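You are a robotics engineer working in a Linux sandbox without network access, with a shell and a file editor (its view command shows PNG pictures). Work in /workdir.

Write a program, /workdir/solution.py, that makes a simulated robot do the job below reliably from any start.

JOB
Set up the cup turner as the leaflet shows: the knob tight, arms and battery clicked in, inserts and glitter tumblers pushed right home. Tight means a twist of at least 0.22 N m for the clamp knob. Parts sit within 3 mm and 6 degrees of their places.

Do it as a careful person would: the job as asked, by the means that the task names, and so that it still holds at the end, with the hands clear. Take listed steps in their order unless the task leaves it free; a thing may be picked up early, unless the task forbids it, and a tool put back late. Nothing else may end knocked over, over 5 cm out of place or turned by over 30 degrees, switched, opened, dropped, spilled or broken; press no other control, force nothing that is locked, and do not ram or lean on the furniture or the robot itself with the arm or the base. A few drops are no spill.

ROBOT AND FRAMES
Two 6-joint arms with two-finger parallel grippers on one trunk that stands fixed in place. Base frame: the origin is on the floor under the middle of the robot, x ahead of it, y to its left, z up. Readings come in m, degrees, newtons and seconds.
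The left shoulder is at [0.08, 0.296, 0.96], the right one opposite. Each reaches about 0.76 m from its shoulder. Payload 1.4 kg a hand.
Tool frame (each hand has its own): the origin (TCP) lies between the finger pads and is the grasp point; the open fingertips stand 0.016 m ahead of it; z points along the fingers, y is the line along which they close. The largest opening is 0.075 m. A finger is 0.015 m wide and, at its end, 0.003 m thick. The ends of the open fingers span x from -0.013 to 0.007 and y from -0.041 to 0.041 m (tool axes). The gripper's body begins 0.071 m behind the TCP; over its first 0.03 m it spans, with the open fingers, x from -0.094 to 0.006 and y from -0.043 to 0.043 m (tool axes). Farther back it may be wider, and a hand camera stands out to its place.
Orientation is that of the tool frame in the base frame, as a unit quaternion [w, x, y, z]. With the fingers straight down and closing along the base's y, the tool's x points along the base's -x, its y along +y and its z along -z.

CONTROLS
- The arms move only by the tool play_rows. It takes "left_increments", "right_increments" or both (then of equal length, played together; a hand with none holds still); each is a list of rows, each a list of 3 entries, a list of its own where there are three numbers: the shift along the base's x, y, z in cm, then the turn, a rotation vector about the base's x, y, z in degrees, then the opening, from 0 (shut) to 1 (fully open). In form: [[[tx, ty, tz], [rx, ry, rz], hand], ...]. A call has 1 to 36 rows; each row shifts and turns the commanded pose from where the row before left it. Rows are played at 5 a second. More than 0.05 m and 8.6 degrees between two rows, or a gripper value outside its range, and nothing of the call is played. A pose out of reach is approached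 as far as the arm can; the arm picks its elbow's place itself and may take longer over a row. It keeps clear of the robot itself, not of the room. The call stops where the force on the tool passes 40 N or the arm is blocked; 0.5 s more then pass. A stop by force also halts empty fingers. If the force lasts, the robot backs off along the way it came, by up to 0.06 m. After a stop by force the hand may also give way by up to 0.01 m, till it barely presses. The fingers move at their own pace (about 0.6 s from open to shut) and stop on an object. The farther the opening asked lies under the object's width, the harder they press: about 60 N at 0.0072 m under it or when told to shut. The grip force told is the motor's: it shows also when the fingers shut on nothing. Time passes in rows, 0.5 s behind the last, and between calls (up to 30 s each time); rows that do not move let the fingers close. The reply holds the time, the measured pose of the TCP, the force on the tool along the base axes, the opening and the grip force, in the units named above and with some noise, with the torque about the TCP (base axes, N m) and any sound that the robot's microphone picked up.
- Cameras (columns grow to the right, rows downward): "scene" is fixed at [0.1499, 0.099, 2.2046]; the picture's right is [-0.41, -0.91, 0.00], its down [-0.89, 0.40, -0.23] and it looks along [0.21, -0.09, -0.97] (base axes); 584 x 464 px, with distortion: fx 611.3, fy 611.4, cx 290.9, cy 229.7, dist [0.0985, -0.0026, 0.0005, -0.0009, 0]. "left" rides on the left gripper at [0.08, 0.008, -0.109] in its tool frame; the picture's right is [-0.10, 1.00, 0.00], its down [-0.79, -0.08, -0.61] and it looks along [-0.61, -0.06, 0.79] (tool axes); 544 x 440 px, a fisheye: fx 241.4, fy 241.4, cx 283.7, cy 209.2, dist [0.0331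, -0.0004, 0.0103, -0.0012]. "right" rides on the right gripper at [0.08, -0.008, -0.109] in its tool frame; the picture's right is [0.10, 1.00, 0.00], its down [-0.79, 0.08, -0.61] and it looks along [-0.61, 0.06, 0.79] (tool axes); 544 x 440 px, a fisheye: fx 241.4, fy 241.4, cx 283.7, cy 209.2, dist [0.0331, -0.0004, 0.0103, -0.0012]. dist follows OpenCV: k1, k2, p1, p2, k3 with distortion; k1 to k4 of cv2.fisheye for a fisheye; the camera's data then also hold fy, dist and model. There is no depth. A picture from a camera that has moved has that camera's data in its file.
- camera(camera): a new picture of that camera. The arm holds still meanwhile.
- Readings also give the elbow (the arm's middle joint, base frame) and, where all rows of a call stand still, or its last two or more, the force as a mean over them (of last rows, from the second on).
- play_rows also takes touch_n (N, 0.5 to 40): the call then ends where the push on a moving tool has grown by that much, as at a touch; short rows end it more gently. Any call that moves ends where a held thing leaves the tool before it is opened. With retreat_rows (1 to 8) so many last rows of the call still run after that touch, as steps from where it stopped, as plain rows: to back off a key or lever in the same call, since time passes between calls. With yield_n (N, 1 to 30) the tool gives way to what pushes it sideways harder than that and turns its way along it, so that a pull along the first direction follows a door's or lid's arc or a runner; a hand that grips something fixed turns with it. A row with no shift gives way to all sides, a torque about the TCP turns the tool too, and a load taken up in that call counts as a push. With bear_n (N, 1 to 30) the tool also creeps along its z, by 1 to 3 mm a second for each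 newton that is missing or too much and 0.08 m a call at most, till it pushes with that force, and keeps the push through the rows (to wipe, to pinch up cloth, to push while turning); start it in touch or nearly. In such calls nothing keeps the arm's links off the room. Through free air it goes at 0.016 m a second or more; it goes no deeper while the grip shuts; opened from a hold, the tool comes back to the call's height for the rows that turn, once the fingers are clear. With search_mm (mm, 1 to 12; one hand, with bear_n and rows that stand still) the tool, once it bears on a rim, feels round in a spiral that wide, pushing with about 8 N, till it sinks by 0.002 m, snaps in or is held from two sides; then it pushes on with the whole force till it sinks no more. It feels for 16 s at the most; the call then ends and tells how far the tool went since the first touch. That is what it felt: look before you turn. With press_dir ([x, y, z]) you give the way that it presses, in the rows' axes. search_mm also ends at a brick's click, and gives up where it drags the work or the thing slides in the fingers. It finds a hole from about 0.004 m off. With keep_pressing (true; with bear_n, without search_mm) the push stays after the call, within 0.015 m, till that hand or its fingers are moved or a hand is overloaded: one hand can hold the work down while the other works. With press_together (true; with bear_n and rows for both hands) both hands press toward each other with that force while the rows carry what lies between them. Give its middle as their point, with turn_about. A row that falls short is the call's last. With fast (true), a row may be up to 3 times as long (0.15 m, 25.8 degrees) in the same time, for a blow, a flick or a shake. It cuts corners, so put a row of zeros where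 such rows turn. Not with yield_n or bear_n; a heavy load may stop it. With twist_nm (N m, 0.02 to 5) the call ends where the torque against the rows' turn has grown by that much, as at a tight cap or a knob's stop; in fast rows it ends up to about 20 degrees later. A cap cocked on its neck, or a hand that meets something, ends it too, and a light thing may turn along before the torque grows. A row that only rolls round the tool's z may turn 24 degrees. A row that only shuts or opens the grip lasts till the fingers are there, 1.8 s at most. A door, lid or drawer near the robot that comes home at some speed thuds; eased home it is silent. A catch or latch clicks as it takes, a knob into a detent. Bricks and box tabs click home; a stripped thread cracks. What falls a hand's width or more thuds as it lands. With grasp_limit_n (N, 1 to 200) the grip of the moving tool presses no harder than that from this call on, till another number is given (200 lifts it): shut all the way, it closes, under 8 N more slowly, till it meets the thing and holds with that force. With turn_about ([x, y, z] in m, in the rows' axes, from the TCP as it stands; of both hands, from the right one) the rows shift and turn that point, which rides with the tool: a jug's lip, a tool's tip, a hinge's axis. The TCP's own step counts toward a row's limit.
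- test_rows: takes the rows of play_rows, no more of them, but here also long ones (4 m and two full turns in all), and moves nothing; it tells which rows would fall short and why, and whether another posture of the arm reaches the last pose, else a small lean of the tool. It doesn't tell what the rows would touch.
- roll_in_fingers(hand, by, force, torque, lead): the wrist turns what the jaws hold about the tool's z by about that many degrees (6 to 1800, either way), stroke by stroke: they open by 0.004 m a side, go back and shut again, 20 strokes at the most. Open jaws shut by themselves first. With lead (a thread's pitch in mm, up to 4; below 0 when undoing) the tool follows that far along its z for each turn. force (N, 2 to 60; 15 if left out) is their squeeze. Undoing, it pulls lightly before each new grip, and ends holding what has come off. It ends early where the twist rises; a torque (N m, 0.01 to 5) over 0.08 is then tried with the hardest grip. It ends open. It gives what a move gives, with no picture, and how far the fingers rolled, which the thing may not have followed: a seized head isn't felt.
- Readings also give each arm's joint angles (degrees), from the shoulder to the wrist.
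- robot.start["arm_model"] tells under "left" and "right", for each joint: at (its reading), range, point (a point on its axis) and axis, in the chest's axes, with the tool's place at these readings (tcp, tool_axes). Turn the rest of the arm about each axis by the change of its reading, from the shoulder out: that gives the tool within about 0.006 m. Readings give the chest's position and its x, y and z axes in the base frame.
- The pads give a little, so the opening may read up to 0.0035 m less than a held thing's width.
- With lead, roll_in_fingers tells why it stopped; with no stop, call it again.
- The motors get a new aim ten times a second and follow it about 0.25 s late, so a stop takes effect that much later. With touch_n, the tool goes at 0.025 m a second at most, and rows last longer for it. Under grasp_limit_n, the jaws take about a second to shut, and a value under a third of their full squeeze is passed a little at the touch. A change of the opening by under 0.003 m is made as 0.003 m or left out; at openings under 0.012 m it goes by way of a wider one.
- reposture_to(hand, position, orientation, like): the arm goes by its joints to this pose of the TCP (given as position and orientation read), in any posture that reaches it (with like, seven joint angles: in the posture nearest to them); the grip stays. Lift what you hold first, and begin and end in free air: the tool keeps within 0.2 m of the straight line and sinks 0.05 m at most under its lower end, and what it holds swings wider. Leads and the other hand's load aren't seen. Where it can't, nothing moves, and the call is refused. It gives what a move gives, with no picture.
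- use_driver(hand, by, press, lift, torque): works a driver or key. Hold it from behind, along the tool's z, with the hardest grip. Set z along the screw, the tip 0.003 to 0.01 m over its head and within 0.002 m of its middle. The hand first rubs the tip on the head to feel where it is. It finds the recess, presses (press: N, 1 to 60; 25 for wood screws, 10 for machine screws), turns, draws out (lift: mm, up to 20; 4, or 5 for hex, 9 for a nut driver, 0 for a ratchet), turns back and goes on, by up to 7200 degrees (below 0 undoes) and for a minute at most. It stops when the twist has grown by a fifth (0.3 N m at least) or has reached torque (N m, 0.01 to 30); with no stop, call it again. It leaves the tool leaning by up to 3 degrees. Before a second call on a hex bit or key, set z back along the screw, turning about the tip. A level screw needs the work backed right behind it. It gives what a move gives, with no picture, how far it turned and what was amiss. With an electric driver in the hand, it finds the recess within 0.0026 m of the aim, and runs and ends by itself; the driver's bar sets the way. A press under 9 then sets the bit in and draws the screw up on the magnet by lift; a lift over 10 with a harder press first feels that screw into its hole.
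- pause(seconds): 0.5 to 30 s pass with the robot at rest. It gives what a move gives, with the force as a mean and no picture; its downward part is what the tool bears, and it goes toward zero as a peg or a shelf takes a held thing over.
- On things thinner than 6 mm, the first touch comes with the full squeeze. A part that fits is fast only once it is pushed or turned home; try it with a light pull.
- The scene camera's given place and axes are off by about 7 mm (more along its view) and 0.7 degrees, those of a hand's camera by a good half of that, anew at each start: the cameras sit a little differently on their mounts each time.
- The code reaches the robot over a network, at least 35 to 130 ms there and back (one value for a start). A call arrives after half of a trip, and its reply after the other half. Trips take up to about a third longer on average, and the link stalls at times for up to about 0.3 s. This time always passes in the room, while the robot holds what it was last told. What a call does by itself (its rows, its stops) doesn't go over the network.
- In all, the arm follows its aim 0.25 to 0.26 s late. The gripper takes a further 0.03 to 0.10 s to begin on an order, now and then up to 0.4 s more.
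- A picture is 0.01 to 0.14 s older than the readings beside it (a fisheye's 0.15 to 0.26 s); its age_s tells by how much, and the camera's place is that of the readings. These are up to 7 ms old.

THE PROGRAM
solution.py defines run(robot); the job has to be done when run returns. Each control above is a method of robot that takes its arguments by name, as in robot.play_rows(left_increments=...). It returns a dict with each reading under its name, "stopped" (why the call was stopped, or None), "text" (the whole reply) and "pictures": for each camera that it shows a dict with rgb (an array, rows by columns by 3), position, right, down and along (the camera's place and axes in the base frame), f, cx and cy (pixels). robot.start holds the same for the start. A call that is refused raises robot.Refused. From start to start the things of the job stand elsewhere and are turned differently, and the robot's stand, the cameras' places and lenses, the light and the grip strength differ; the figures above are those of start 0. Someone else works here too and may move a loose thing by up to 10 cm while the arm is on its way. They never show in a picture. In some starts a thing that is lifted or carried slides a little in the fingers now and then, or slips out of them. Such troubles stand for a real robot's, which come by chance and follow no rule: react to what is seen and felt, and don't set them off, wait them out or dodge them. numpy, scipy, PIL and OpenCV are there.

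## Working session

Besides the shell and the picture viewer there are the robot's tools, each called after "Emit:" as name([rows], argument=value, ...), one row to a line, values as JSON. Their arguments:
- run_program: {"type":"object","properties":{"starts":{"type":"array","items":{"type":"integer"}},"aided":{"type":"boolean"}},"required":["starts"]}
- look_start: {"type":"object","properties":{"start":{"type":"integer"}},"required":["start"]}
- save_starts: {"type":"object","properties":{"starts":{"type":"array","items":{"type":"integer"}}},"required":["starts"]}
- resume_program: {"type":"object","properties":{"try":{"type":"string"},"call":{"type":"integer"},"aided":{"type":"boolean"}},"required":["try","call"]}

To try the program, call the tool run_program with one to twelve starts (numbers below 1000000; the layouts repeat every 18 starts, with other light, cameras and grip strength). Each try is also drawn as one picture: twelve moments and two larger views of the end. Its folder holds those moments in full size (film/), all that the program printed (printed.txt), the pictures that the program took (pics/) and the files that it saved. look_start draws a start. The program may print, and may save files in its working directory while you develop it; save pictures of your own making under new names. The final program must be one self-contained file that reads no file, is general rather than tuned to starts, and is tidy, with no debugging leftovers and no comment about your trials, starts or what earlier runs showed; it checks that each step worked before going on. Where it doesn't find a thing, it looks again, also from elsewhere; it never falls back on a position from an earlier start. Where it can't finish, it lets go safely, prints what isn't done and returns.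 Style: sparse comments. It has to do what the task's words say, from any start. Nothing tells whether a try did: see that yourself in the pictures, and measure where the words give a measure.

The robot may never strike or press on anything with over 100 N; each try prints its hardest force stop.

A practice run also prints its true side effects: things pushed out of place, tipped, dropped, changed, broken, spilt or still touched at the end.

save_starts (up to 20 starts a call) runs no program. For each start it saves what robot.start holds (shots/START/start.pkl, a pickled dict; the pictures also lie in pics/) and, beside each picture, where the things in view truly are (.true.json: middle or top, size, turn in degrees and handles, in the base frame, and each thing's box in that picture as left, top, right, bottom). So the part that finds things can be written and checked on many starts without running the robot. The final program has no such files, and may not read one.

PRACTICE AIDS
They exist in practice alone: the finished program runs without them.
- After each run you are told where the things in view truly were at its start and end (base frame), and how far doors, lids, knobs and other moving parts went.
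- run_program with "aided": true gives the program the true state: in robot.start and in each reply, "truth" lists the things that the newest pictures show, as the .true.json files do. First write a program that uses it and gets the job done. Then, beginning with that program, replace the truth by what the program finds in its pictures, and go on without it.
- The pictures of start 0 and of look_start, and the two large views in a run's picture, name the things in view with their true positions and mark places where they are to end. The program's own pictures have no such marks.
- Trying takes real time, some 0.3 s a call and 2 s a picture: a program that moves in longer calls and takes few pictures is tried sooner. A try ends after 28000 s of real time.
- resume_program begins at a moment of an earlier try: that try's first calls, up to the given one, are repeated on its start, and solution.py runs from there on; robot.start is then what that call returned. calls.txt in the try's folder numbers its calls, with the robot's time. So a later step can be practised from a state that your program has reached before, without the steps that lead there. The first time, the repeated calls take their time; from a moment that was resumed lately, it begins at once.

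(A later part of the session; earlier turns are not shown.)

```bash
cd /workdir; cat dev/p4d_survey.py dev/p6b_push.py dev/p6c_base.py dev/lab.py
```

```text
def find_board(views):
    """The pose at which a rectangle of the board's size is bluest against a band round it."""
    step, top = 0.008, TABLE_LEVEL + BOARD_THICKNESS * MM
    x, y = np.meshgrid(np.arange(0.05, 0.85, step), np.arange(-0.8, 0.8, step), indexing="ij")
    grid = np.stack([x, y, np.full_like(x, top)], -1)
    total, count = np.zeros_like(x), np.ones_like(x)
    for view in views:
        uv, eye = view.project(grid), view.T[:3, 3]
        seen = view.inside(uv) & np.isinf(cast(view.own, eye, unit(grid - eye).reshape(-1, 3))[0]).reshape(x.shape)
        colour = np.log(view.sample(uv) + 0.05)
        total += seen * np.clip(colour[..., 2] - colour[..., 0], -0.4, 0.4)
        count += seen
    best = []
    for yaw in np.arange(-30, 30.1, 1.0):
        patch = np.stack(np.meshgrid(np.arange(-40, 41), np.arange(-70, 71), [0], indexing="ij"), -1)[:, :, 0] * step
        out = (np.abs(apply(turn(EZ, -yaw), patch)[..., :2]) - np.array(BOARD_SIZE) * MM / 2).max(-1)
        kernel = np.clip(-out / step, -1, 1) * (np.abs(out) < 0.04)
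        score = cv2.filter2D(total / count, -1, kernel / np.abs(kernel).sum(), borderType=cv2.BORDER_CONSTANT)
        best.append((score.max(), tuple(grid.reshape(-1, 3)[score.argmax()]), yaw))
    score, at, yaw = max(best)
    return pose(at) @ turn(EZ, yaw), score


def calibrate(world, views):
    """Set the board, and both hands against it, from their first pictures."""
    for hand in world.hands:
        hand.find_mount([view for view in views if view.hand is hand])
    for view in views:
        view.hand.place(view)
    world.set_board(find_board(views)[0])
    for hand in world.hands:
        own, trials = [view for view in views if view.hand is hand], []
        for first in range(len(own)):
            hand.calibration = Calibration(hand.linkage)
            trials.append((sum(world.register(view).quality for view in own[first:] + own[:first]), hand.calibration))
        hand.calibration = max(trials, key=lambda trial: trial[0])[1]
    drift = np.mean([hand.calibration.state[Calibration.ROOM] for hand in world.hands], 0) * (1, 1, 0, 0, 0, 1)
    world.board.T = pose(Calibration.PIVOT) @ exp6(-drift) @ pose(-Calibration.PIVOT) @ world.board.T
    for hand in world.hands:
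        hand.calibration.state[Calibration.ROOM] -= drift
    for view in views:
        world.register(view)


# Where the left hand looks from first (x, y, z, yaw, tilt); the right hand mirrors it.
OUTLOOKS = [(0.27, 0.38, 1.0, -15, 20), (0.30, 0.12, 0.99, -35, 22), (0.40, 0.12, 0.96, 5, 12),
            (0.42, 0.33, 0.95, -45, 10), (0.32, 0.33, 0.93, 15, 18)]
ROUNDS = ("base", "red blue insert insert rest rest", "red blue insert insert pan pan motor motor battery bar arm arm knob")
SURE = 0.75


def leaning(point, yaw, tilt):
    return pose(point) @ turn(EZ, yaw) @ turn(EY, -tilt) @ DOWN


def look_round(world):
    views = []
    outlooks = {hand: [leaning((x, 0.05 + hand.sign * y, z), hand.sign * yaw, tilt) for x, y, z, yaw, tilt in OUTLOOKS]
                for hand in world.hands}
    for hand in world.hands:
        hand.go(outlooks[hand][0])
    for hand in world.hands:
        for T, opening in zip(outlooks[hand], itertools.cycle((1.0, 0.6))):
            hand.opening = opening
            hand.go(T, speed=0.04, rest=2)
            views.append(hand.picture())
        hand.go(outlooks[hand][0])
    return views


def survey(world):
    """Find the board and all that lies on it."""
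    views, merits = look_round(world), {}
    calibrate(world, views)
    for kinds in ROUNDS:
        world.parts = [part for part in world.parts if part.kind in FLAT]
        finder = Finder(world, views)
        for kind in kinds.split():
            merit, T = finder.find(kind, None, turn(EX, -90 * (kind == "battery")))
            part = new_part(kind, T if merit else world.board.T @ T)
            part.slack, part.lost, merits[part] = resting(T, 1.5, 1.5, 0.15 if kind in FLAT else 1), merit < 0.3, merit
            world.parts.append(part)
            if not part.lost:
                finder.add(part)
            if kind == "base":
                world.base = part
                if merit < SURE:
                    seek(world, part, views)
        for view in views:
            world.register(view)
    LOG("SURVEY", " ".join("%s %.2f" % (p.kind, merits[p]) for p in world.parts))
    world.parts = [part for part in world.parts if not (part.kind == "rest" and part.lost)]
    for part in world.parts:
        if merits[part] < SURE and part.kind not in FLAT:
            seek(world, part)


def peek(world, point, earlier=(), hidden=()):
    """Take a picture of that point, from another side than the earlier ones."""
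    options = []
    for hand, yaw, tilt, far in itertools.product(world.hands, range(-90, 91, 30), (0, 20, 40), (140, 190)):
        T = leaning(point, yaw, tilt) @ shift(x=-35, z=-far)
        eye, room = (T @ hand.mount)[:3, 3], hand.reaches(T)
        if room > 8 and T[2, 3] > TABLE_LEVEL + 0.16 and clearance(swept([T], hand.skin()), world.fixtures + world.lying())[0] > 0.025:
            blocked = cast(world.lying(hidden), eye, unit(point - eye)[None])[0][0] < norm(point - eye) - 0.03
            fresh = min([norm(eye - view.T[:3, 3]) for view in earlier] + [0.15])
            cost = 3 * bool(hand.held) + 3 * blocked - 20 * fresh + 10 / room + far / 100 + gap(hand.T, T)[0]
            options.append((cost, len(options), hand, T))
    for _, _, hand, T in sorted(options)[:6]:
        world.park(world.other(hand))
        hand.opening = hand.opening if hand.held else 1.0
        if world.route(hand, T):
            world.travel(hand, T)
            return hand
    return None


def relocate(world, part, views, near):
    """Put the part where these pictures show it; tells whether they do."""
    finder, kind = Finder(world, views, world.group(part)), kind_of(world.group(part))
    stayed, found = finder.confirm(kind, part.T), finder.find(kind, near, part.T)
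    merit, T = stayed if stayed[0] + 0.12 > found[0] else found
    LOG("  relocate", part.kind, len(views), "stayed %.2f found %.2f" % (stayed[0], found[0]), P6(inv(part.T) @ found[1]))
    if merit > (0.5 if T is stayed[1] and not part.lost else SURE - 0.075 * (len(views) - 1)):
        part.T, part.lost = T, False
        part.slack = resting(T, 1.5, 1.5, 0.1 if part.kind in FLAT else 1)
        return True
    return False


def seek(world, part, views=()):
    """Look for a part from round about where it was, and then all over the table."""
    views, here = list(views), np.r_[part.T[:2, 3], world.board.T[2, 3] + 0.02]
    around = [apply(world.board.T, (x, y, 0.02)) for x in (-0.11, 0.09) for y in (-0.42, -0.21, 0, 0.21, 0.42)]
    part.lost = True
    for point in [here] * 3 + sorted(around, key=lambda p: norm(p - here)):
        hand = peek(world, point, views, world.group(part))
        if hand:
            views.append(world.look(hand))
            if relocate(world, part, views[-4:], point):
                world.register(views[-1], part)
                return
    raise Trouble("the %s is nowhere to be seen" % part.kind)


def inspect(world, hand, part):
    """Make sure of a part that may have been moved; tells whether this hand sees it about where it was thought to be."""
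    before, part.slack = part.T, resting(part.T, 3, 3, 0.1 if part.kind in FLAT else 1)
    view = world.look(hand, part)
    if relocate(world, part, [view], part.T[:3, 3]):
        world.register(view, part)
    else:
        seek(world, part, [view])
        return False
    distance, angle = gap(before, part.T)
    return distance < 0.006 and angle < 8

# ---------------------------------------------------------------- pushing and turning

TIPS = 0.008
TIP_SKIN = np.vstack([finger_skin(TIPS), BODY_SKIN])
TIP_CORNERS = np.array(list(itertools.product((6.3, -5.7), (6.8, -6.8), [16]))) * MM
SHANK_SKIN = TIP_SKIN[TIP_SKIN[:, 2] < 0.008]
FLEX = 0.2  # the give that the motors' readings don't show, against the give that they do


def touching(point, way, yaw, tilt, roll):
    """The tool's pose when its fingertips, going along way, meet the point with their foremost edge."""
    T = leaning(point, yaw, tilt) @ turn(EZ, roll)
    corners = TIP_CORNERS @ T[:3, :3].T
    behind = (corners @ way).max() - corners @ way
    return moved(T, -np.average(corners + np.outer(behind, way), 0, np.exp(-behind / (3 * MM))))


class Push:
    """A straight push from where the hand is. The command is bent so that the force doesn't tilt the soft wrist.
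    A brace is the other hand's push that holds the work meanwhile."""

    def __init__(self, hand, way, point, brace=None):
        self.hand, self.way, self.point, self.brace = hand, way, point, brace
        self.rest, self.origin = hand.aim, hand.T[:3, 3]
        self.give = (hand.strained(hand.aim, way, point) - hand.aim)[:3, 3] @ way
        self.depth, self.force, self.going = 0.0, 0.0, 1.0

    def aim(self, also=0):
        at = self.way * self.depth
        return self.hand.strained(moved(self.rest, at), self.way * self.force + also, self.point + at)

    def play(self, detour=(), speed=0.004):
        """Carry out the push; what the tool falls short of its depth goes into the force."""
        beside = self.brace and (self.brace.hand, self.brace.aim(-0.4 * self.force * self.way))
        aims = [moved(self.aim(), by) for by in detour] or self.hand.rows_along([self.aim()], speed)
        self.hand.play(aims, beside=beside)
        short = self.depth - (self.hand.T[:3, 3] - self.origin) @ self.way
        self.depth, self.force = self.depth - short, self.force + short / self.give

    def advance(self, step):
        """Go a step further, or push the harder if the last step gained nothing."""
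        before = self.depth
        self.depth += self.going * step
        self.force += (1 - self.going) * step / self.give
        self.play()
        self.going = float(np.clip((self.depth - before) / step, 0, 1))
        LOG("    push %.1f/%.1f/%.0f" % (self.depth / MM, self.force, self.hand.load))

    def until(self, force, depth, newtons=1.5):
        """Advance, by steps of about so many newtons, up to a force, a depth or a click."""
        while self.force < force and self.depth < depth and self.hand.load < 34 and not self.hand.link.clicked:
            self.advance(np.clip(newtons * self.give, 0.0015, 0.006))

    def circle(self, radius):
        """Run round a circle while pressing, to find a hole or to free a jam."""
        across = radius * unit(np.cross(self.way, EY))
        self.play([rot(self.way * a * DEG) @ across for a in range(0, 361, 40)] + [np.zeros(3)])
        self.going = 1.0
        LOG("    circle %.1f/%.1f" % (self.depth / MM, self.force))

    @property
    def gained(self):
        return self.depth - FLEX * self.give * max(self.force, 0)

    def ease(self, back=0.0):
        self.depth, self.force = self.gained - back, 0.0
        self.play(speed=0.008)


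def best_poses(hand, options, stroke, obstacles):
    """Of the fingertip poses and their costs, those that the hand can have with these shifts, the best first."""
    poses, cost = map(np.array, zip(*options))
    shifted = [poses + pose(by) - np.eye(4) for by in stroke]
    room = np.min([hand.reaches(T) for T in shifted], 0)
    cost = np.where(room > 8, cost + 10 / np.maximum(room, 1), np.inf)
    for T in hand.shunned:
        cost += 2 * (norm(poses[:, :3, 3] - T[:3, 3], axis=1) < 0.012) * ((poses[:, :3, :3] * T[:3, :3]).sum((1, 2)) > 2.85)
    order = np.argsort(cost)[:min(400, np.isfinite(cost).sum())]
    if len(order):
        order = order[np.min([clearance(swept(T[order], SHANK_SKIN), obstacles) for T in shifted], 0) > 3 * MM]
    return poses[order], cost[order]


def plan_press(world, seat, tail, run):
    """Poses for one hand to push on a part's tail and for the other to hold the clamp bar down, near that line."""
    way, station = seat.direction, seat.local[1, 3] / MM
    obstacles = world.fixtures + world.lying()
    beside = [part for part in obstacles if not (part.parent is world.base and part.kind in AXLE
                                                 and abs(part.local[1, 3] / MM - station) < 20)]
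    holds = [(touching(apply(world.base.T, np.array((BLOCK_X + 4, POST_Y + y, BAR_TOP)) * MM), -EZ, yaw, tilt, roll),
              abs(POST_Y + y - station) / 40 + tilt / 40)
             for y in (-64, -48, -32, 32, 48, 64) for yaw in range(-90, 91, 15) for tilt in (0, 15, 30, 45) for roll in (-30, 0, 30)]
    pushes = [(touching(tail, way, heading(way) + yaw, tilt, roll), (yaw / 45) ** 2 + abs(tilt - 50) / 20 + abs(roll) / 60)
              for yaw in range(-60, 61, 15) for tilt in (38, 45, 52, 60) for roll in (-30, 0, 30)]
    pushes = [(T, cost) for T, cost in pushes if clearance(swept([T], SHANK_SKIN), [seat.part])[0] > 0.5 * MM]
    stroke, best = (-0.016 * way, (run + 0.004) * way), (np.inf,)
    for pusher in world.hands:
        helper = world.other(pusher)
        held, hold_cost = best_poses(helper, holds, (0 * EZ, 0.025 * EZ), obstacles)
        for T, push_cost in list(zip(*best_poses(pusher, pushes, stroke, beside)))[:10 * bool(len(held))]:
            ends = [moved(T, by) for by in stroke]
            bulk = [part for end in ends for part in gripper_parts(end, TIPS) + [new_part("wrist", end)]]
            room = np.minimum(clearance(swept(held, TIP_SKIN), bulk, 0.05), apart(helper.balls(held), pusher.balls(ends[1])))
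            cost = push_cost + np.where(room > 0.022, hold_cost - 20 * room, np.inf)
            if cost.min() < best[0]:
                best = cost.min(), pusher, T, held[cost.argmin()]
    if np.isinf(best[0]):
        raise Trouble("there is no way to push the %s home" % seat.name)
    return best[1:]


def plan_top_press(world, part, top):
    """The hand and its pose to press down on a part with the fingertips."""
    options = [(touching(top, -EZ, yaw, tilt, 0), tilt / 20) for yaw in range(-90, 91, 15) for tilt in (0, 10, 20, 30, 40)]
    found = [(cost, k, T) for k, hand in enumerate(world.hands)
             for T, cost in zip(*best_poses(hand, options, (-0.004 * EZ, 0.03 * EZ), world.fixtures + world.lying([part])))]
    if not found:
        raise Trouble("there is no way to press on the " + part.kind)
    _, k, T = min(found, key=lambda option: option[0])
    return world.hands[k], T


def stroke(axis, grasp, first, last, sink=0.0):
    """The tool's poses as it turns the grasp about the axis, sinking on the way."""
    shares = np.linspace(0, 1, int(abs(last - first) / 6) + 2)
    return np.array([axis @ shift(z=-sink * s) @ turn(EZ, first + s * (last - first)) @ grasp for s in shares])


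def plan_turning(world, axis):
    """A hand, a grasp across the knob's flats and the angle through which it can be turned clockwise."""
    options = []
    for hand, yaw, tilt, span in itertools.product(world.hands, range(30, 360, 60), range(-40, 41, 10), (120, 60)):
        grasp = leaning((0, 0, 0), yaw, tilt) @ shift(z=-PAD_AHEAD)
        tools = stroke(axis, grasp, 0, -span)
        if np.abs(np.diff(hand.linkage.inverse(tools), axis=0)).max() < 20 * DEG:
            options.append((awkwardness(hand, tools, 0.03).max() + abs(tilt) / 30 + 2 * (span == 60), len(options), hand, grasp, span))
    for cost, _, hand, grasp, span in sorted(options):
        points = swept(stroke(axis, grasp, 0, -span), np.vstack([finger_skin(0.045), BODY_SKIN]))
        if np.isfinite(cost) and clearance(points, world.fixtures + [p for p in world.lying() if p.kind != "knob"]).min() > 3 * MM:
            return hand, grasp, span
    raise Trouble("there is no way to turn the knob")


# ---------------------------------------------------------------- where to work on the base

def unhandiness(world, centres):
    """How hard the work would be with the base's middle at each of these points, square to the board."""
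    knob = centres + world.board.T[:3, :3] @ (BLOCK_X * MM, POST_Y * MM, 0)
    near, far = np.sort([norm((knob - hand.linkage.points[0])[:, :2], axis=1) for hand in world.hands], 0)
    overhang = -0.075 - apply(inv(world.board.T), centres)[:, 0]
    excess = np.array([(near - 0.48) / 0.02, (far - 0.58) / 0.04, (0.42 - centres[:, 0]) / 0.03, overhang / 0.025])
    return (np.maximum(excess, 0) ** 2).sum(0)


def plan_base(world):
    """A way (shift, then turn) to a handier place for the base, and the parts that lie in it; none if it stands well."""
    start, board = world.base.T, world.board.T
    yaw = wrap(heading(board[:3, 0]) - heading(start[:3, 0]))
    others = [part for part in world.lying(world.group(world.base))]
    outlines = [apply(part.T, SKINS[part.kind][::2]) for part in others]
    owner = np.repeat(np.arange(len(others)), [len(points) for points in outlines])
    outlines = np.vstack(outlines)[:, :2]
    fixed = np.array([part.kind in ("rest", "red", "blue", "insert") for part in others])

    def gaps(path):
        local = np.abs((outlines - path[:, None, :2, 3]) @ path[:, :2, :2])
        least = np.ones(len(others))
        np.minimum.at(least, owner, (local - (0.095, 0.118)).max(-1).min(0))
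        return least

    needed = np.minimum(gaps(start[None]) - 2 * MM, 9 * MM)
    centres = apply(board, np.array([(x, y, 0) for x in range(-110, 71, 10) for y in range(-80, 81, 10)]) * MM)
    costs = unhandiness(world, centres) + 5 * norm(centres - start[:3, 3], axis=1)
    best = (unhandiness(world, start[None, :3, 3])[0] - 2 + (yaw / 5) ** 2, [], [])
    for k in np.argsort(costs):
        for angle in [yaw] + [yaw - 360 * np.sign(yaw)] * int(abs(yaw) > 150):
            if costs[k] < best[0]:
                there = pose(centres[k], start[:3, :3])
                path = line(start, there, 0.008) + [there @ turn(EZ, a) for a in np.linspace(0, angle, int(abs(angle) / 4) + 2)[1:]]
                blocking = gaps(np.array(path)) < needed
                cost = costs[k] + 3 * blocking.sum() + 100 * (blocking & fixed).sum()
                if cost < best[0]:
                    best = cost, path, list(itertools.compress(others, blocking))
    return best[1:]


def plan_drag(planner, path):
    """The grasp on the post that takes the base furthest along the path, and that part of the path."""
    world, grasps = planner.world, planner.grasps["base"]
    path, options = np.array([world.base.T] + path), []
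    for hand in world.hands:
        for grasp in grasps.T[grasps.T[:, 2, 2] < -0.7]:
            costs = awkwardness(hand, path @ grasp, 0.03)
            jumps = np.abs(np.diff(hand.linkage.inverse(path @ grasp), axis=0, prepend=np.nan)).max(1) > 20 * DEG
            length = np.argmax(np.r_[(costs > 4) | jumps, True])
            if length > 1 and np.isfinite(awkwardness(hand, path[:1] @ grasp)[0]):
                options.append((costs[:length].max() + costs[0] - 0.5 * length, len(options), hand, grasp, length))
    for _, _, hand, grasp, length in sorted(options):
        if clearance(swept(path[:length] @ grasp, hand.skin()), world.fixtures + world.lying([world.base])).min() > 0.012:
            return Move(hand, grasp, 14 * MM, None, 8 * MM), list(path[1:length])
    raise Trouble("there is no way to move the base")

import pickle,time,sys,traceback
_f=open('log.txt','w')
np.set_printoptions(precision=1,suppress=True,linewidth=200)
class Skip(Exception):pass
class Abort(Exception):pass
_tr=[0];CAP=2200
def LOG(*a):
    print(*a,file=_f,flush=True)
    if a[0]=='TROUBLE':
        _tr[0]+=1
        if 'base is nowhere' in str(a[2]):raise Abort()
        if _tr[0]>=4:raise Skip()
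_mount=Job.mount
def mount(self,seat):
    _tr[0]=0
    if seat.on and not self.home(seat.on):return
    try:_mount(self,seat)
    except Skip:
        LOG('SKIP',seat.name);_tr[0]=-99
        try:self.recover(seat,3)
        except Trouble as t:LOG('SKIP2',t)
    LOG('TIME',seat.name,self.world.link.last['t'])
    if (seat.kind in('motor','bar','knob') or any(p.lost for p in self.world.parts)) and not self.home(seat):raise Trouble('dev stop')
Job.mount=mount
_check=Job.check
Job.check=lambda self:_check(self) if all(self.home(s) for s in self.seats) else None
def P6(T): return '[%s|%s]'%(' '.join('%.1f'%v for v in T[:3,3]*1e3),' '.join('%.1f'%v for v in rotvec(T)/DEG))
def describe(T):
    z=T[:3,2];return 't%d/y%d'%(np.degrees(np.arccos(-z[2])),heading(-T[:3,0]))
def render(view,parts,scene,sc=2):
    im=cv2.resize((view.smooth[...,::-1]*255).astype(np.uint8),None,fx=sc,fy=sc,interpolation=cv2.INTER_CUBIC)
    e=Edges(view,parts,scene,4)
    if e.count:
        off,w=e.match(np.zeros(e.count),1.0)
        for (u,v),ww in zip(e.uv,w/np.maximum(e.weight,1e-6)):
            cv2.circle(im,(int(((u+.5)*sc-.5)*8),int(((v+.5)*sc-.5)*8)),6,(0,255,0) if ww>0.25 else (0,0,255),-1,cv2.LINE_AA,3)
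    return np.ascontiguousarray(im[::-1,::-1])
_call=Link.call;_n=[0];_t=[0]
def call(self,name,**a):
    r=_call(self,name,**a);_n[0]+=1
    if name not in('camera','test_rows'):
        h=a.get('hand') or next((k[:-11] for k in a if 'incr' in k),'left')
        o={k:(np.round(v,2).tolist() if not isinstance(v,(bool,str)) else v) for k,v in a.items() if 'incr' not in k}
        extra={k:v for k,v in r.items() if not k.startswith(("stopped","stops so far","the left tool","the right tool")) and k not in('text','truth','pictures','t','stopped','chest position','chest axes') and not k.startswith(('left_','right_','left j','right j'))}
        if h+'_position' in r:LOG('  #%d t%.0f'%(_n[0],r['t']),name[:4],h[0],len(a.get(h+'_increments',[])),o or '',np.array(r[h+'_position'])*1e3,'F',np.array(r[h+'_ft_force']),'M',r[h+'_torque'],'w%.1f g%.0f'%(r[h+'_width']*1e3,r[h+'_grip_force']),r['stopped'] or '',extra or '')
    if name=='test_rows' and 'fall short' in r['text']:
        _t[0]+=1
        if _t[0]%20==1:LOG('  test #%d'%_n[0],r['text'][r['text'].find('(row'):][:70])
    if r.get('t',0)>CAP and name=='play_rows':raise Abort()
    if name=='camera':self.truth=r.get('truth') or []
    return r
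Link.call=call
NAMES={'base':'turner base','motor':'turner motor','bar':'clamp bar','knob':'clamp knob','pan':'drip pan','arm':'turner arm','insert':'cup insert','red':'glitter tumbler','blue':'glitter tumbler','battery':'battery pack','rest':'cup rest'}
def true_base(w):
    b=[t for t in getattr(w.link,'truth',[]) if t['name']=='turner base']
    if b:return pose(b[0]['centre'])@turn(EZ,b[0]['yaw']+90)@shift(z=-59)
def against_truth(w,p):
    c=apply(p.T,p.shape.centre);ts=[t for t in getattr(w.link,'truth',[]) if t['name']==NAMES[p.kind]]
    if not ts:return ''
    B=true_base(w)
    if B is not None and p is not w.base and norm(c-w.base.T[:3,3])<0.2:
        c=apply(inv(w.base.T),c);t=min(ts,key=lambda t:norm(apply(inv(B),t['centre'])-c));e=apply(inv(B),t['centre'])
        return 'true(base) %s err %s t%s'%(e*1e3,(c-e)*1e3,t['tilt'])
    t=min(ts,key=lambda t:norm(t['centre']-c));return 'err %s y%s t%s'%((c-t['centre'])*1e3,t['yaw'],t['tilt'])
_look=World.look
def look(self,hand,*sought):
    t0=time.process_time();before=hand.T;g=hand.held.local if hand.held else None;old={p:p.T for p in sought}
    view=_look(self,hand,*sought)
    LOG(' look #%d'%_n[0],hand.side,'q%.2f'%view.quality,'corr',P6(inv(before)@hand.T),' '.join('%s:%d/%.2f'%(p.kind,*v) for p,v in view.seen.items() if v[0]>=10),'cpu%.1f'%(time.process_time()-t0))
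    for p in sought:LOG('   sought',p.kind,'q%.2f'%view.seen.get(p,(0,0))[1],'moved',P6(inv(old[p])@p.T),against_truth(self,p))
    if g is not None:LOG('   held q%.2f'%view.held_quality,'moved',P6(inv(g)@hand.held.local),against_truth(self,hand.held))
    cv2.imwrite('v%04d.jpg'%_n[0],render(view,[self.board]+self.known()+view.own[:2]+view.own[3:],self.fixtures[:2]+self.known()),[1,80])
    return view
World.look=look
def TRUTH(w,tag):
    if 'truth' not in w.link.robot.start:return
    w.link.call('camera',camera='scene');B=true_base(w)
    if B is not None:LOG('TRUTH',tag,P6(B),'; '.join('%s %s y%.0f t%s'%(t['name'].split()[-1],(apply(inv(B),t['centre'])*1e3).round(),wrap(t['yaw']+90-heading(B[:3,0])),t['tilt']) for t in w.link.truth))
_run=run
def run(robot):
    try:_run(robot)
    except Abort:LOG('ABORT')
    except Exception:
        LOG('CRASH',traceback.format_exc());raise
    finally:LOG('END cpu %.0f calls %d'%(time.process_time(),_n[0]))
```

```bash
cd /workdir; cat dev/p3_hand.py
```

```text
# ---------------------------------------------------------------- the arms

FULL_WIDTH = 0.075
STIFFNESS = np.array([300.0, 390.0, 350.0, 15.0, 13.0, 9.5])
HAND_BALLS = np.array([(-44.5, 0, -185), (-44.5, 0, -130), (-44.5, 35, -80), (-44.5, -35, -80), (-20, 0, -35)]) * MM
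BALL_RADII = np.array([45] * 5 + [86] + [57] * 4 + [55, 73, 34, 21, 21, 24]) * MM
BODY_BALLS = np.array([(79, 0, -119, 25), (-31, 0, -235, 61), (-61, 0, -68, 61), (-18, 0, -9, 44),
                       (-12, 32, -47, 31), (-12, -32, -47, 31)]) * MM
PLATFORM = (0, 0, 0.8265), (0.16, 0.432, 0.024), 0.0
DOWN = pose(R=np.diag([-1.0, 1.0, -1.0]))


class Trouble(Exception):
    pass


def spin(axis, angles):
    K = np.cross(np.eye(3), axis)
    a = np.asarray(angles)[..., None, None]
    return np.eye(3) + np.sin(a) * K + (1 - np.cos(a)) * K @ K


def angle_about(axis, a, b):
    return np.arctan2(np.cross(a, b) @ axis, (a * b).sum(-1) - (a @ axis) * (b @ axis))


class Linkage:
    """Forward and inverse kinematics of one arm, from the robot's own description."""

    def __init__(self, start, side):
        model, used = start["arm_model"][side], [0, 1, 3, 4, 5, 6]
        chest = pose(start["chest position"], np.array(start["chest axes"], float).T)
        self.at, self.range = (np.array(model[k], float)[used] * DEG for k in ("at", "range"))
        self.points = apply(chest, np.array(model["point"], float)[used])
        self.axes = unit(np.array(model["axis"], float)[used] @ chest[:3, :3].T)
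        self.tool = chest @ pose(model["tcp"], Rotation.from_matrix(np.array(model["tool_axes"]).T).as_matrix())
        self.wrist = self.points[5] + self.axes[5] * ((self.points[4] - self.points[5]) @ self.axes[5])

    def forward(self, q):
        """The tool's pose, and a point on and the direction of each joint's axis, for one posture or many."""
        T, points, axes = np.broadcast_to(np.eye(4), q.shape[:-1] + (4, 4)), [], []
        for k, (point, axis) in enumerate(zip(self.points, self.axes)):
            points.append(T[..., :3, :3] @ point + T[..., :3, 3])
            axes.append(T[..., :3, :3] @ axis)
            R = spin(axis, q[..., k] - self.at[k])
            T = T @ pose(point - R @ point, R)
        return T @ self.tool, np.stack(points, -2), np.stack(axes, -2)

    def loads(self, q):
        """The torque of the arm's weight on each joint."""
        T, P, A = self.forward(q)
        masses = [(k, weight, (P[..., k, :] + P[..., k + 1, :]) / 2) for k, weight in ((1, 12), (2, 10), (3, 6))]
        masses.append((5, 8, P[..., 5, :] + 0.04 * T[..., :3, 2]))
        return sum(weight * (np.cross(EZ, centre[..., None, :] - P) * A).sum(-1) * (np.arange(6) <= last)
                   for last, weight, centre in masses)

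    def inverse(self, T):
        """Joint angles for one pose or many."""
        P, A = self.points, self.axes
        D = T @ inv(self.tool)
        wrist = D[..., :3, :3] @ self.wrist + D[..., :3, 3] - P[0]
        swing = angle_about(A[0], self.wrist - P[0], wrist)
        back = spin(A[0], -swing)
        R, wrist = back @ D[..., :3, :3], (back @ wrist[..., None])[..., 0] + P[0]
        last = R @ A[5]
        a, b = A[1] @ A[5], A[1] @ np.cross(A[4], A[5])
        side = np.arctan2(b, a) - np.sign(b) * np.arccos(np.clip(last @ A[1] / np.hypot(a, b), -1, 1))
        pitch = angle_about(A[1], spin(A[4], side) @ A[5], last)
        rest = np.swapaxes(spin(A[1], pitch) @ spin(A[4], side), -1, -2) @ R
        roll = angle_about(A[5], A[4], rest @ A[4])
        reach = wrist - spin(A[1], pitch) @ (self.wrist - P[3]) - P[1]
        upper, lower, reach = (v - A[1] * (v @ A[1])[..., None] for v in (P[2] - P[1], P[3] - P[2], reach))
        bent = angle_about(A[1], upper, lower)
        cosine = ((reach ** 2).sum(-1) - upper @ upper - lower @ lower) / (2 * norm(upper) * norm(lower))
        elbow = np.sign(bent) * np.arccos(np.clip(cosine, -1, 1)) - bent
        shoulder = angle_about(A[1], upper + spin(A[1], elbow) @ lower, reach)
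        return wrap(self.at + np.stack([swing, shoulder, elbow, pitch - shoulder - elbow, side, roll], -1), 2 * np.pi)


class Calibration:
    """A Kalman filter for where the tool truly is, against where the motors say it is."""

    SPREAD = np.r_[[0.6 * DEG, 0.6 * DEG, 0.6 * DEG, 2 * DEG, 1.5 * DEG, 0.5 * DEG], [0.02 * DEG] * 2, [0.05 * DEG] * 4,
                   [3 * MM] * 3, 0.4 * DEG, 0.4 * DEG, 2.5 * DEG, 15 * MM, 15 * MM, 3 * MM, 0.2 * DEG, 0.2 * DEG, 1.5 * DEG]
    ROOM, PIVOT = slice(18, 24), np.array([0.45, 0, 0.8])
    LOCAL = np.r_[[0.7 * MM] * 3, [0.18 * DEG] * 3]

    def __init__(self, linkage):
        self.linkage = linkage
        self.state = np.zeros(30)
        self.state[8:10] = 0.1 * DEG
        self.cover = np.diag(np.r_[self.SPREAD, self.LOCAL] ** 2)
        self.anchor = linkage.tool

    def memory(self, read):
        distance, angle = gap(read, self.anchor)
        return np.exp(-distance / 0.15 - angle / 60)

    def basis(self, read, memory):
        q, p, R = self.linkage.inverse(read), read[:3, 3], read[:3, :3]
        _, P, A = self.linkage.forward(q)
        J = np.vstack([np.cross(A, p - P).T, A.T])
        room = np.block([[np.eye(3), np.cross(np.eye(3), p - self.PIVOT).T], [np.zeros((3, 3)), np.eye(3)]])
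        return np.hstack([J, J * self.linkage.loads(q), block_diag(R, R), room, memory * np.eye(6)])

    def error(self, read):
        return self.basis(read, self.memory(read)) @ self.state

    def true(self, read):
        e = self.error(read)
        return pose(read[:3, 3] + e[:3], rot(e[3:]) @ read[:3, :3])

    def reading(self, true):
        read = true
        for _ in range(3):
            e = self.error(read)
            read = pose(true[:3, 3] - e[:3], rot(-e[3:]) @ true[:3, :3])
        return read

    def joints(self, true):
        """About what the joints read when the tool is at one true pose or many."""
        room = pose(self.PIVOT) @ exp6(self.state[self.ROOM]) @ pose(-self.PIVOT)
        q = self.linkage.inverse(inv(room) @ true @ inv(exp6(self.state[12:18])))
        return q - self.state[:6] - self.state[6:12] * self.linkage.loads(q)

    def doubt(self, read):
        """The spread of the true pose, in the tool's axes."""
        memory = self.memory(read)
        B = block_diag(read[:3, :3].T, read[:3, :3].T) @ self.basis(read, memory)
        return np.linalg.cholesky(B @ self.cover @ B.T + np.diag(self.LOCAL ** 2) * (1.3 - memory ** 2))

    def learn(self, read, true, cover):
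        fade = np.r_[np.ones(24), np.full(6, min(self.memory(read), 0.85))]
        self.state, self.anchor = self.state * fade, read
        self.cover = self.cover * np.outer(fade, fade) + np.diag(np.r_[np.zeros(24), self.LOCAL ** 2] * (1 - fade ** 2))
        B, R = self.basis(read, 1.0), block_diag(true[:3, :3], true[:3, :3])
        gain = self.cover @ B.T @ np.linalg.inv(B @ self.cover @ B.T + R @ cover @ R.T)
        self.state = self.state + gain @ (np.r_[true[:3, 3] - read[:3, 3], rotvec(true @ inv(read))] - B @ self.state)
        self.cover = self.cover - gain @ B @ self.cover


class Link:
    """The line to the robot; keeps the newest readings, and whether a catch was heard to take."""

    def __init__(self, robot):
        self.robot, self.last, self.clicked = robot, robot.start, False

    def call(self, name, **arguments):
        try:
            reply = getattr(self.robot, name)(**arguments)
        except self.robot.Refused as refusal:
            raise Trouble("the robot refused a move (%s)" % refusal)
        if "left_position" in reply:
            self.last = reply
        for sound in re.findall("snap|click|pop", str(reply.get("heard"))):
            self.clicked = sound != "pop"
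        return reply


class Hand:
    """One arm. Poses given to it are true poses in the room; aim is its command in the motors' terms."""

    def __init__(self, link, side):
        self.link, self.side, self.sign = link, side, 1 if side == "left" else -1
        self.linkage = Linkage(link.last, side)
        self.calibration = Calibration(self.linkage)
        self.told_mount = inv(self.linkage.tool) @ camera_pose(link.last["pictures"][side])
        self.mount = self.told_mount
        self.update()
        self.aim = self.read
        self.opening = min(self.width / FULL_WIDTH, 1.0)
        self.held, self.held_width, self.held_at = None, None, None
        self.shunned = []

    def update(self):
        readings = self.link.last
        w, x, y, z = readings[self.side + "_orientation"]
        self.read = pose(readings[self.side + "_position"], Rotation.from_quat([x, y, z, w]).as_matrix())
        self.T = self.calibration.true(self.read)
        self.width = readings[self.side + "_width"]
        self.load, self.twist = norm(readings[self.side + "_ft_force"]), readings[self.side + "_torque"][2]

    def rows(self, aims):
        return [[((b - a)[:3, 3] * 100).tolist(), (rotvec(b @ inv(a)) / DEG).tolist(), float(self.opening)]
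                for a, b in zip(aims, aims[1:])]

    def may(self, path):
        """Whether the robot would let the arm through these poses."""
        picks = np.unique(np.linspace(len(path) - 1, 0, 34).astype(int))
        rows = self.rows([self.aim] + [self.calibration.reading(path[k]) for k in picks])
        return "fall short" not in self.link.call("test_rows", **{self.side + "_increments": rows})["text"]

    def play(self, aims, rest=0, beside=None, **options):
        """Run through these commanded poses, one row each; beside is another hand with its last command."""
        aims = list(aims) + [aims[-1] if len(aims) else self.aim] * rest
        plans = {self: aims}
        if beside:
            plans[beside[0]] = [blend(beside[0].aim, beside[1], (k + 1) / len(aims)) for k in range(len(aims))]
        for first in range(0, len(aims), 36):
            batches = {hand: [hand.aim] + plan[first:first + 36] for hand, plan in plans.items()}
            rows = {hand.side + "_increments": hand.rows(batch) for hand, batch in batches.items()}
            reply = self.link.call("play_rows", **rows, **options)
            if any("out of reach" in key for key in reply):
                reply["stopped"] = reply["stopped"] or "out of reach"
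            for hand, batch in batches.items():
                hand.update()
                hand.aim = hand.read if reply["stopped"] else batch[-1]
            if self.held and ("left the tool" in (reply["stopped"] or "") or self.width < self.held_width - 6 * MM):
                part = self.drop()
                part.lost, part.T = True, moved(part.T, min(0, TABLE_LEVEL + 0.08 - part.T[2, 3]) * EZ)
                raise Trouble("the %s fell from the %s hand" % (part.kind, self.side))
            if reply["stopped"] and not options:
                raise Trouble("the %s hand was held up (%s)" % (self.side, reply["stopped"]))
            if reply["stopped"]:
                break
        return reply

    def hold(self, part):
        part.attach(self)
        self.held, self.held_width, self.held_at = part, self.width, part.local

    def drop(self):
        part, self.held = self.held, None
        part.attach(None)
        return part

    def rows_along(self, path, speed):
        """Poses along a path of commanded poses, at speed (m per row), gentle at both ends."""
        path = [self.aim] + list(path)
        lengths = [max(d / speed, a / min(7.5, speed * 400)) for d, a in map(gap, path, path[1:])]
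        marks = np.r_[0, np.cumsum(lengths) + 1e-9 * np.arange(1, len(path))]
        pace = np.ones(int(np.ceil(marks[-1] + 1.2)) if marks[-1] > 1 else 1)
        pace[[0, -1]] = 0.4
        aims = []
        for s in np.cumsum(pace) / pace.sum() * marks[-1]:
            k = min(np.searchsorted(marks, s), len(path) - 1)
            aims.append(blend(path[k - 1], path[k], (s - marks[k - 1]) / (marks[k] - marks[k - 1])))
        return aims

    def go(self, *path, speed=0.03, rest=0, **options):
        return self.play(self.rows_along([self.calibration.reading(T) for T in path], speed), rest, **options)

    def follow(self, path, speed):
        """Go along a path, keeping the lead that the command has over the tool."""
        lead = inv(self.read) @ self.aim
        return self.play(self.rows_along([self.calibration.reading(T) @ lead for T in path], speed))

    def step(self, by, speed=0.012):
        return self.play(self.rows_along([moved(self.aim, by)], speed))

    def rise(self, height, speed=0.012):
        """Go straight up, by that much or as far as the arm reaches."""
        heights = np.linspace(0.4, 1, 4) * height
        short = self.reaches(np.array([moved(self.T, h * EZ) for h in heights])) < 0
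        self.step(heights[max(np.argmax(np.r_[short, True]) - 1, 0)] * EZ, speed)
        self.strayed()

    def strayed(self):
        """Whether the tool, in free air, rests far off its command; if so, it is commanded anew to where it is."""
        distance, angle = gap(self.read, self.aim)
        if distance < 0.018 and angle < 7:
            return False
        LOG("STRAYED", self.side, P6(inv(self.aim) @ self.read))
        position, orientation, like = (self.link.last[self.side + key] for key in ("_position", "_orientation", "_joint angles"))
        self.aim = self.read
        self.link.call("reposture_to", hand=self.side, position=position, orientation=orientation, like=like)
        self.update()
        return True

    def creep(self, T, way, marks):
        """Come up to T along way by these marks (mm short of it), steering by the readings against the friction."""
        for left in marks:
            error = T[:3, 3] - way * left * MM - self.T[:3, 3]
            along = way * (error @ way)
            aim = pose(self.aim[:3, 3] + 0.9 * along + 0.7 * (error - along),
                       rot(0.6 * rotvec(T @ inv(self.T))) @ self.aim[:3, :3])
            self.play(self.rows_along([aim], 0.012))

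    def strained(self, aim, force, point):
        """The command under which the soft joints, at rest under aim, press with this force at that point."""
        q = self.linkage.inverse(aim)
        _, points, axes = self.linkage.forward(q)
        return self.linkage.forward(q + (axes * np.cross(point - points, force)).sum(1) / STIFFNESS)[0]

    def relax(self):
        self.play(self.rows_along([self.read], 0.006))

    def preshape(self, width):
        self.opening = float(np.clip(width / FULL_WIDTH, 0, 1))

    def jaws(self, width):
        self.preshape(width)
        self.play([self.aim])

    def picture(self):
        time.sleep(0.4)  # pictures lag behind the readings
        picture = self.link.call("camera", camera=self.side)["pictures"][self.side]
        view = View(picture, camera_pose(picture))
        view.hand, view.read, view.width = self, view.T @ inv(self.told_mount), self.width
        return view

    def place(self, view):
        view.T = self.calibration.true(view.read) @ self.mount
        view.own = gripper_parts(inv(self.mount), view.width, view) + [new_part("neck", inv(self.mount), view)]

    def find_mount(self, views):
        """Measure where the camera sits on the hand from the outlines of the fingers."""
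        backdrop, sigma = new_part("backdrop", np.eye(4)), spread((3, 3, 6), 0.25)
        fingers = [gripper_parts(np.eye(4), view.width) for view in views]
        camera = copy.copy(views[0])
        camera.T, camera.own = self.told_mount, []
        locate(camera, camera, fingers[0][:2], fingers[0] + [backdrop], sigma)
        edge_sets = []
        for view, parts in zip(views, fingers):
            camera.smooth = view.smooth
            edge_sets.append(Edges(camera, parts[:2], parts + [backdrop], 4))
            edge_sets[-1].weight[edge_sets[-1].sides[:, 0] == edge_sets[-1].sides[:, 1]] = 0
        adjust(edge_sets, {camera: (self.told_mount, sigma)})
        self.mount = camera.T

    def reaches(self, T):
        """Degrees to spare in the tightest joint, or mm to the robot's own body if less; for one pose or many."""
        q = self.calibration.joints(T)
        room = np.minimum(q - self.linkage.range[:, 0], self.linkage.range[:, 1] - q).min(-1) / DEG
        T = self.linkage.forward(q)[0]
        centres = BODY_BALLS[:, :3] @ np.swapaxes(T[..., :3, :3], -1, -2) + T[..., None, :3, 3]
        gaps = []
        for middle, half, radius in (PLATFORM, (self.linkage.points[0], (0, 0, 0.04), 0.055)):
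            out = np.abs(centres - middle) - half
            gaps.append(norm(np.maximum(out, 0), axis=-1) - radius - BODY_BALLS[:, 3] - 5 * MM)
        bend = q[..., 2] / DEG - 20
        room = np.minimum(room, np.clip(76 + 0.3 * bend, 80, 88) - q[..., 3] / DEG)  # a stretched arm's wrist bends less
        return np.minimum(np.minimum(room, np.where(bend > -2, bend, -90)), np.min(gaps, (0, -1)) / MM)

    def balls(self, T):
        """Centres of the balls that cover the arm, for one pose or many."""
        P = self.linkage.forward(self.linkage.inverse(T))[1]
        links = [P[..., j, :] + (P[..., j + 1, :] - P[..., j, :]) * k / 5 for j, n in ((1, 5), (2, 6)) for k in range(n)]
        return np.stack(links + [T[..., :3, :3] @ p + T[..., :3, 3] for p in HAND_BALLS], -2)

    def bulk(self):
        return gripper_parts(self.T, self.width) + [new_part("wrist", self.T)] + [self.held] * bool(self.held)

    def skin(self):
        own = np.vstack([finger_skin(max(self.width, self.opening * FULL_WIDTH)), BODY_SKIN])
        return np.vstack([own, apply(self.held.local, SKINS[self.held.kind])]) if self.held else own


def apart(a, b):
    """The gap between two arms, given their balls."""
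    return (norm(a[..., None, :] - b[..., None, :, :], axis=-1) - BALL_RADII - BALL_RADII[:, None]).min((-1, -2))
```

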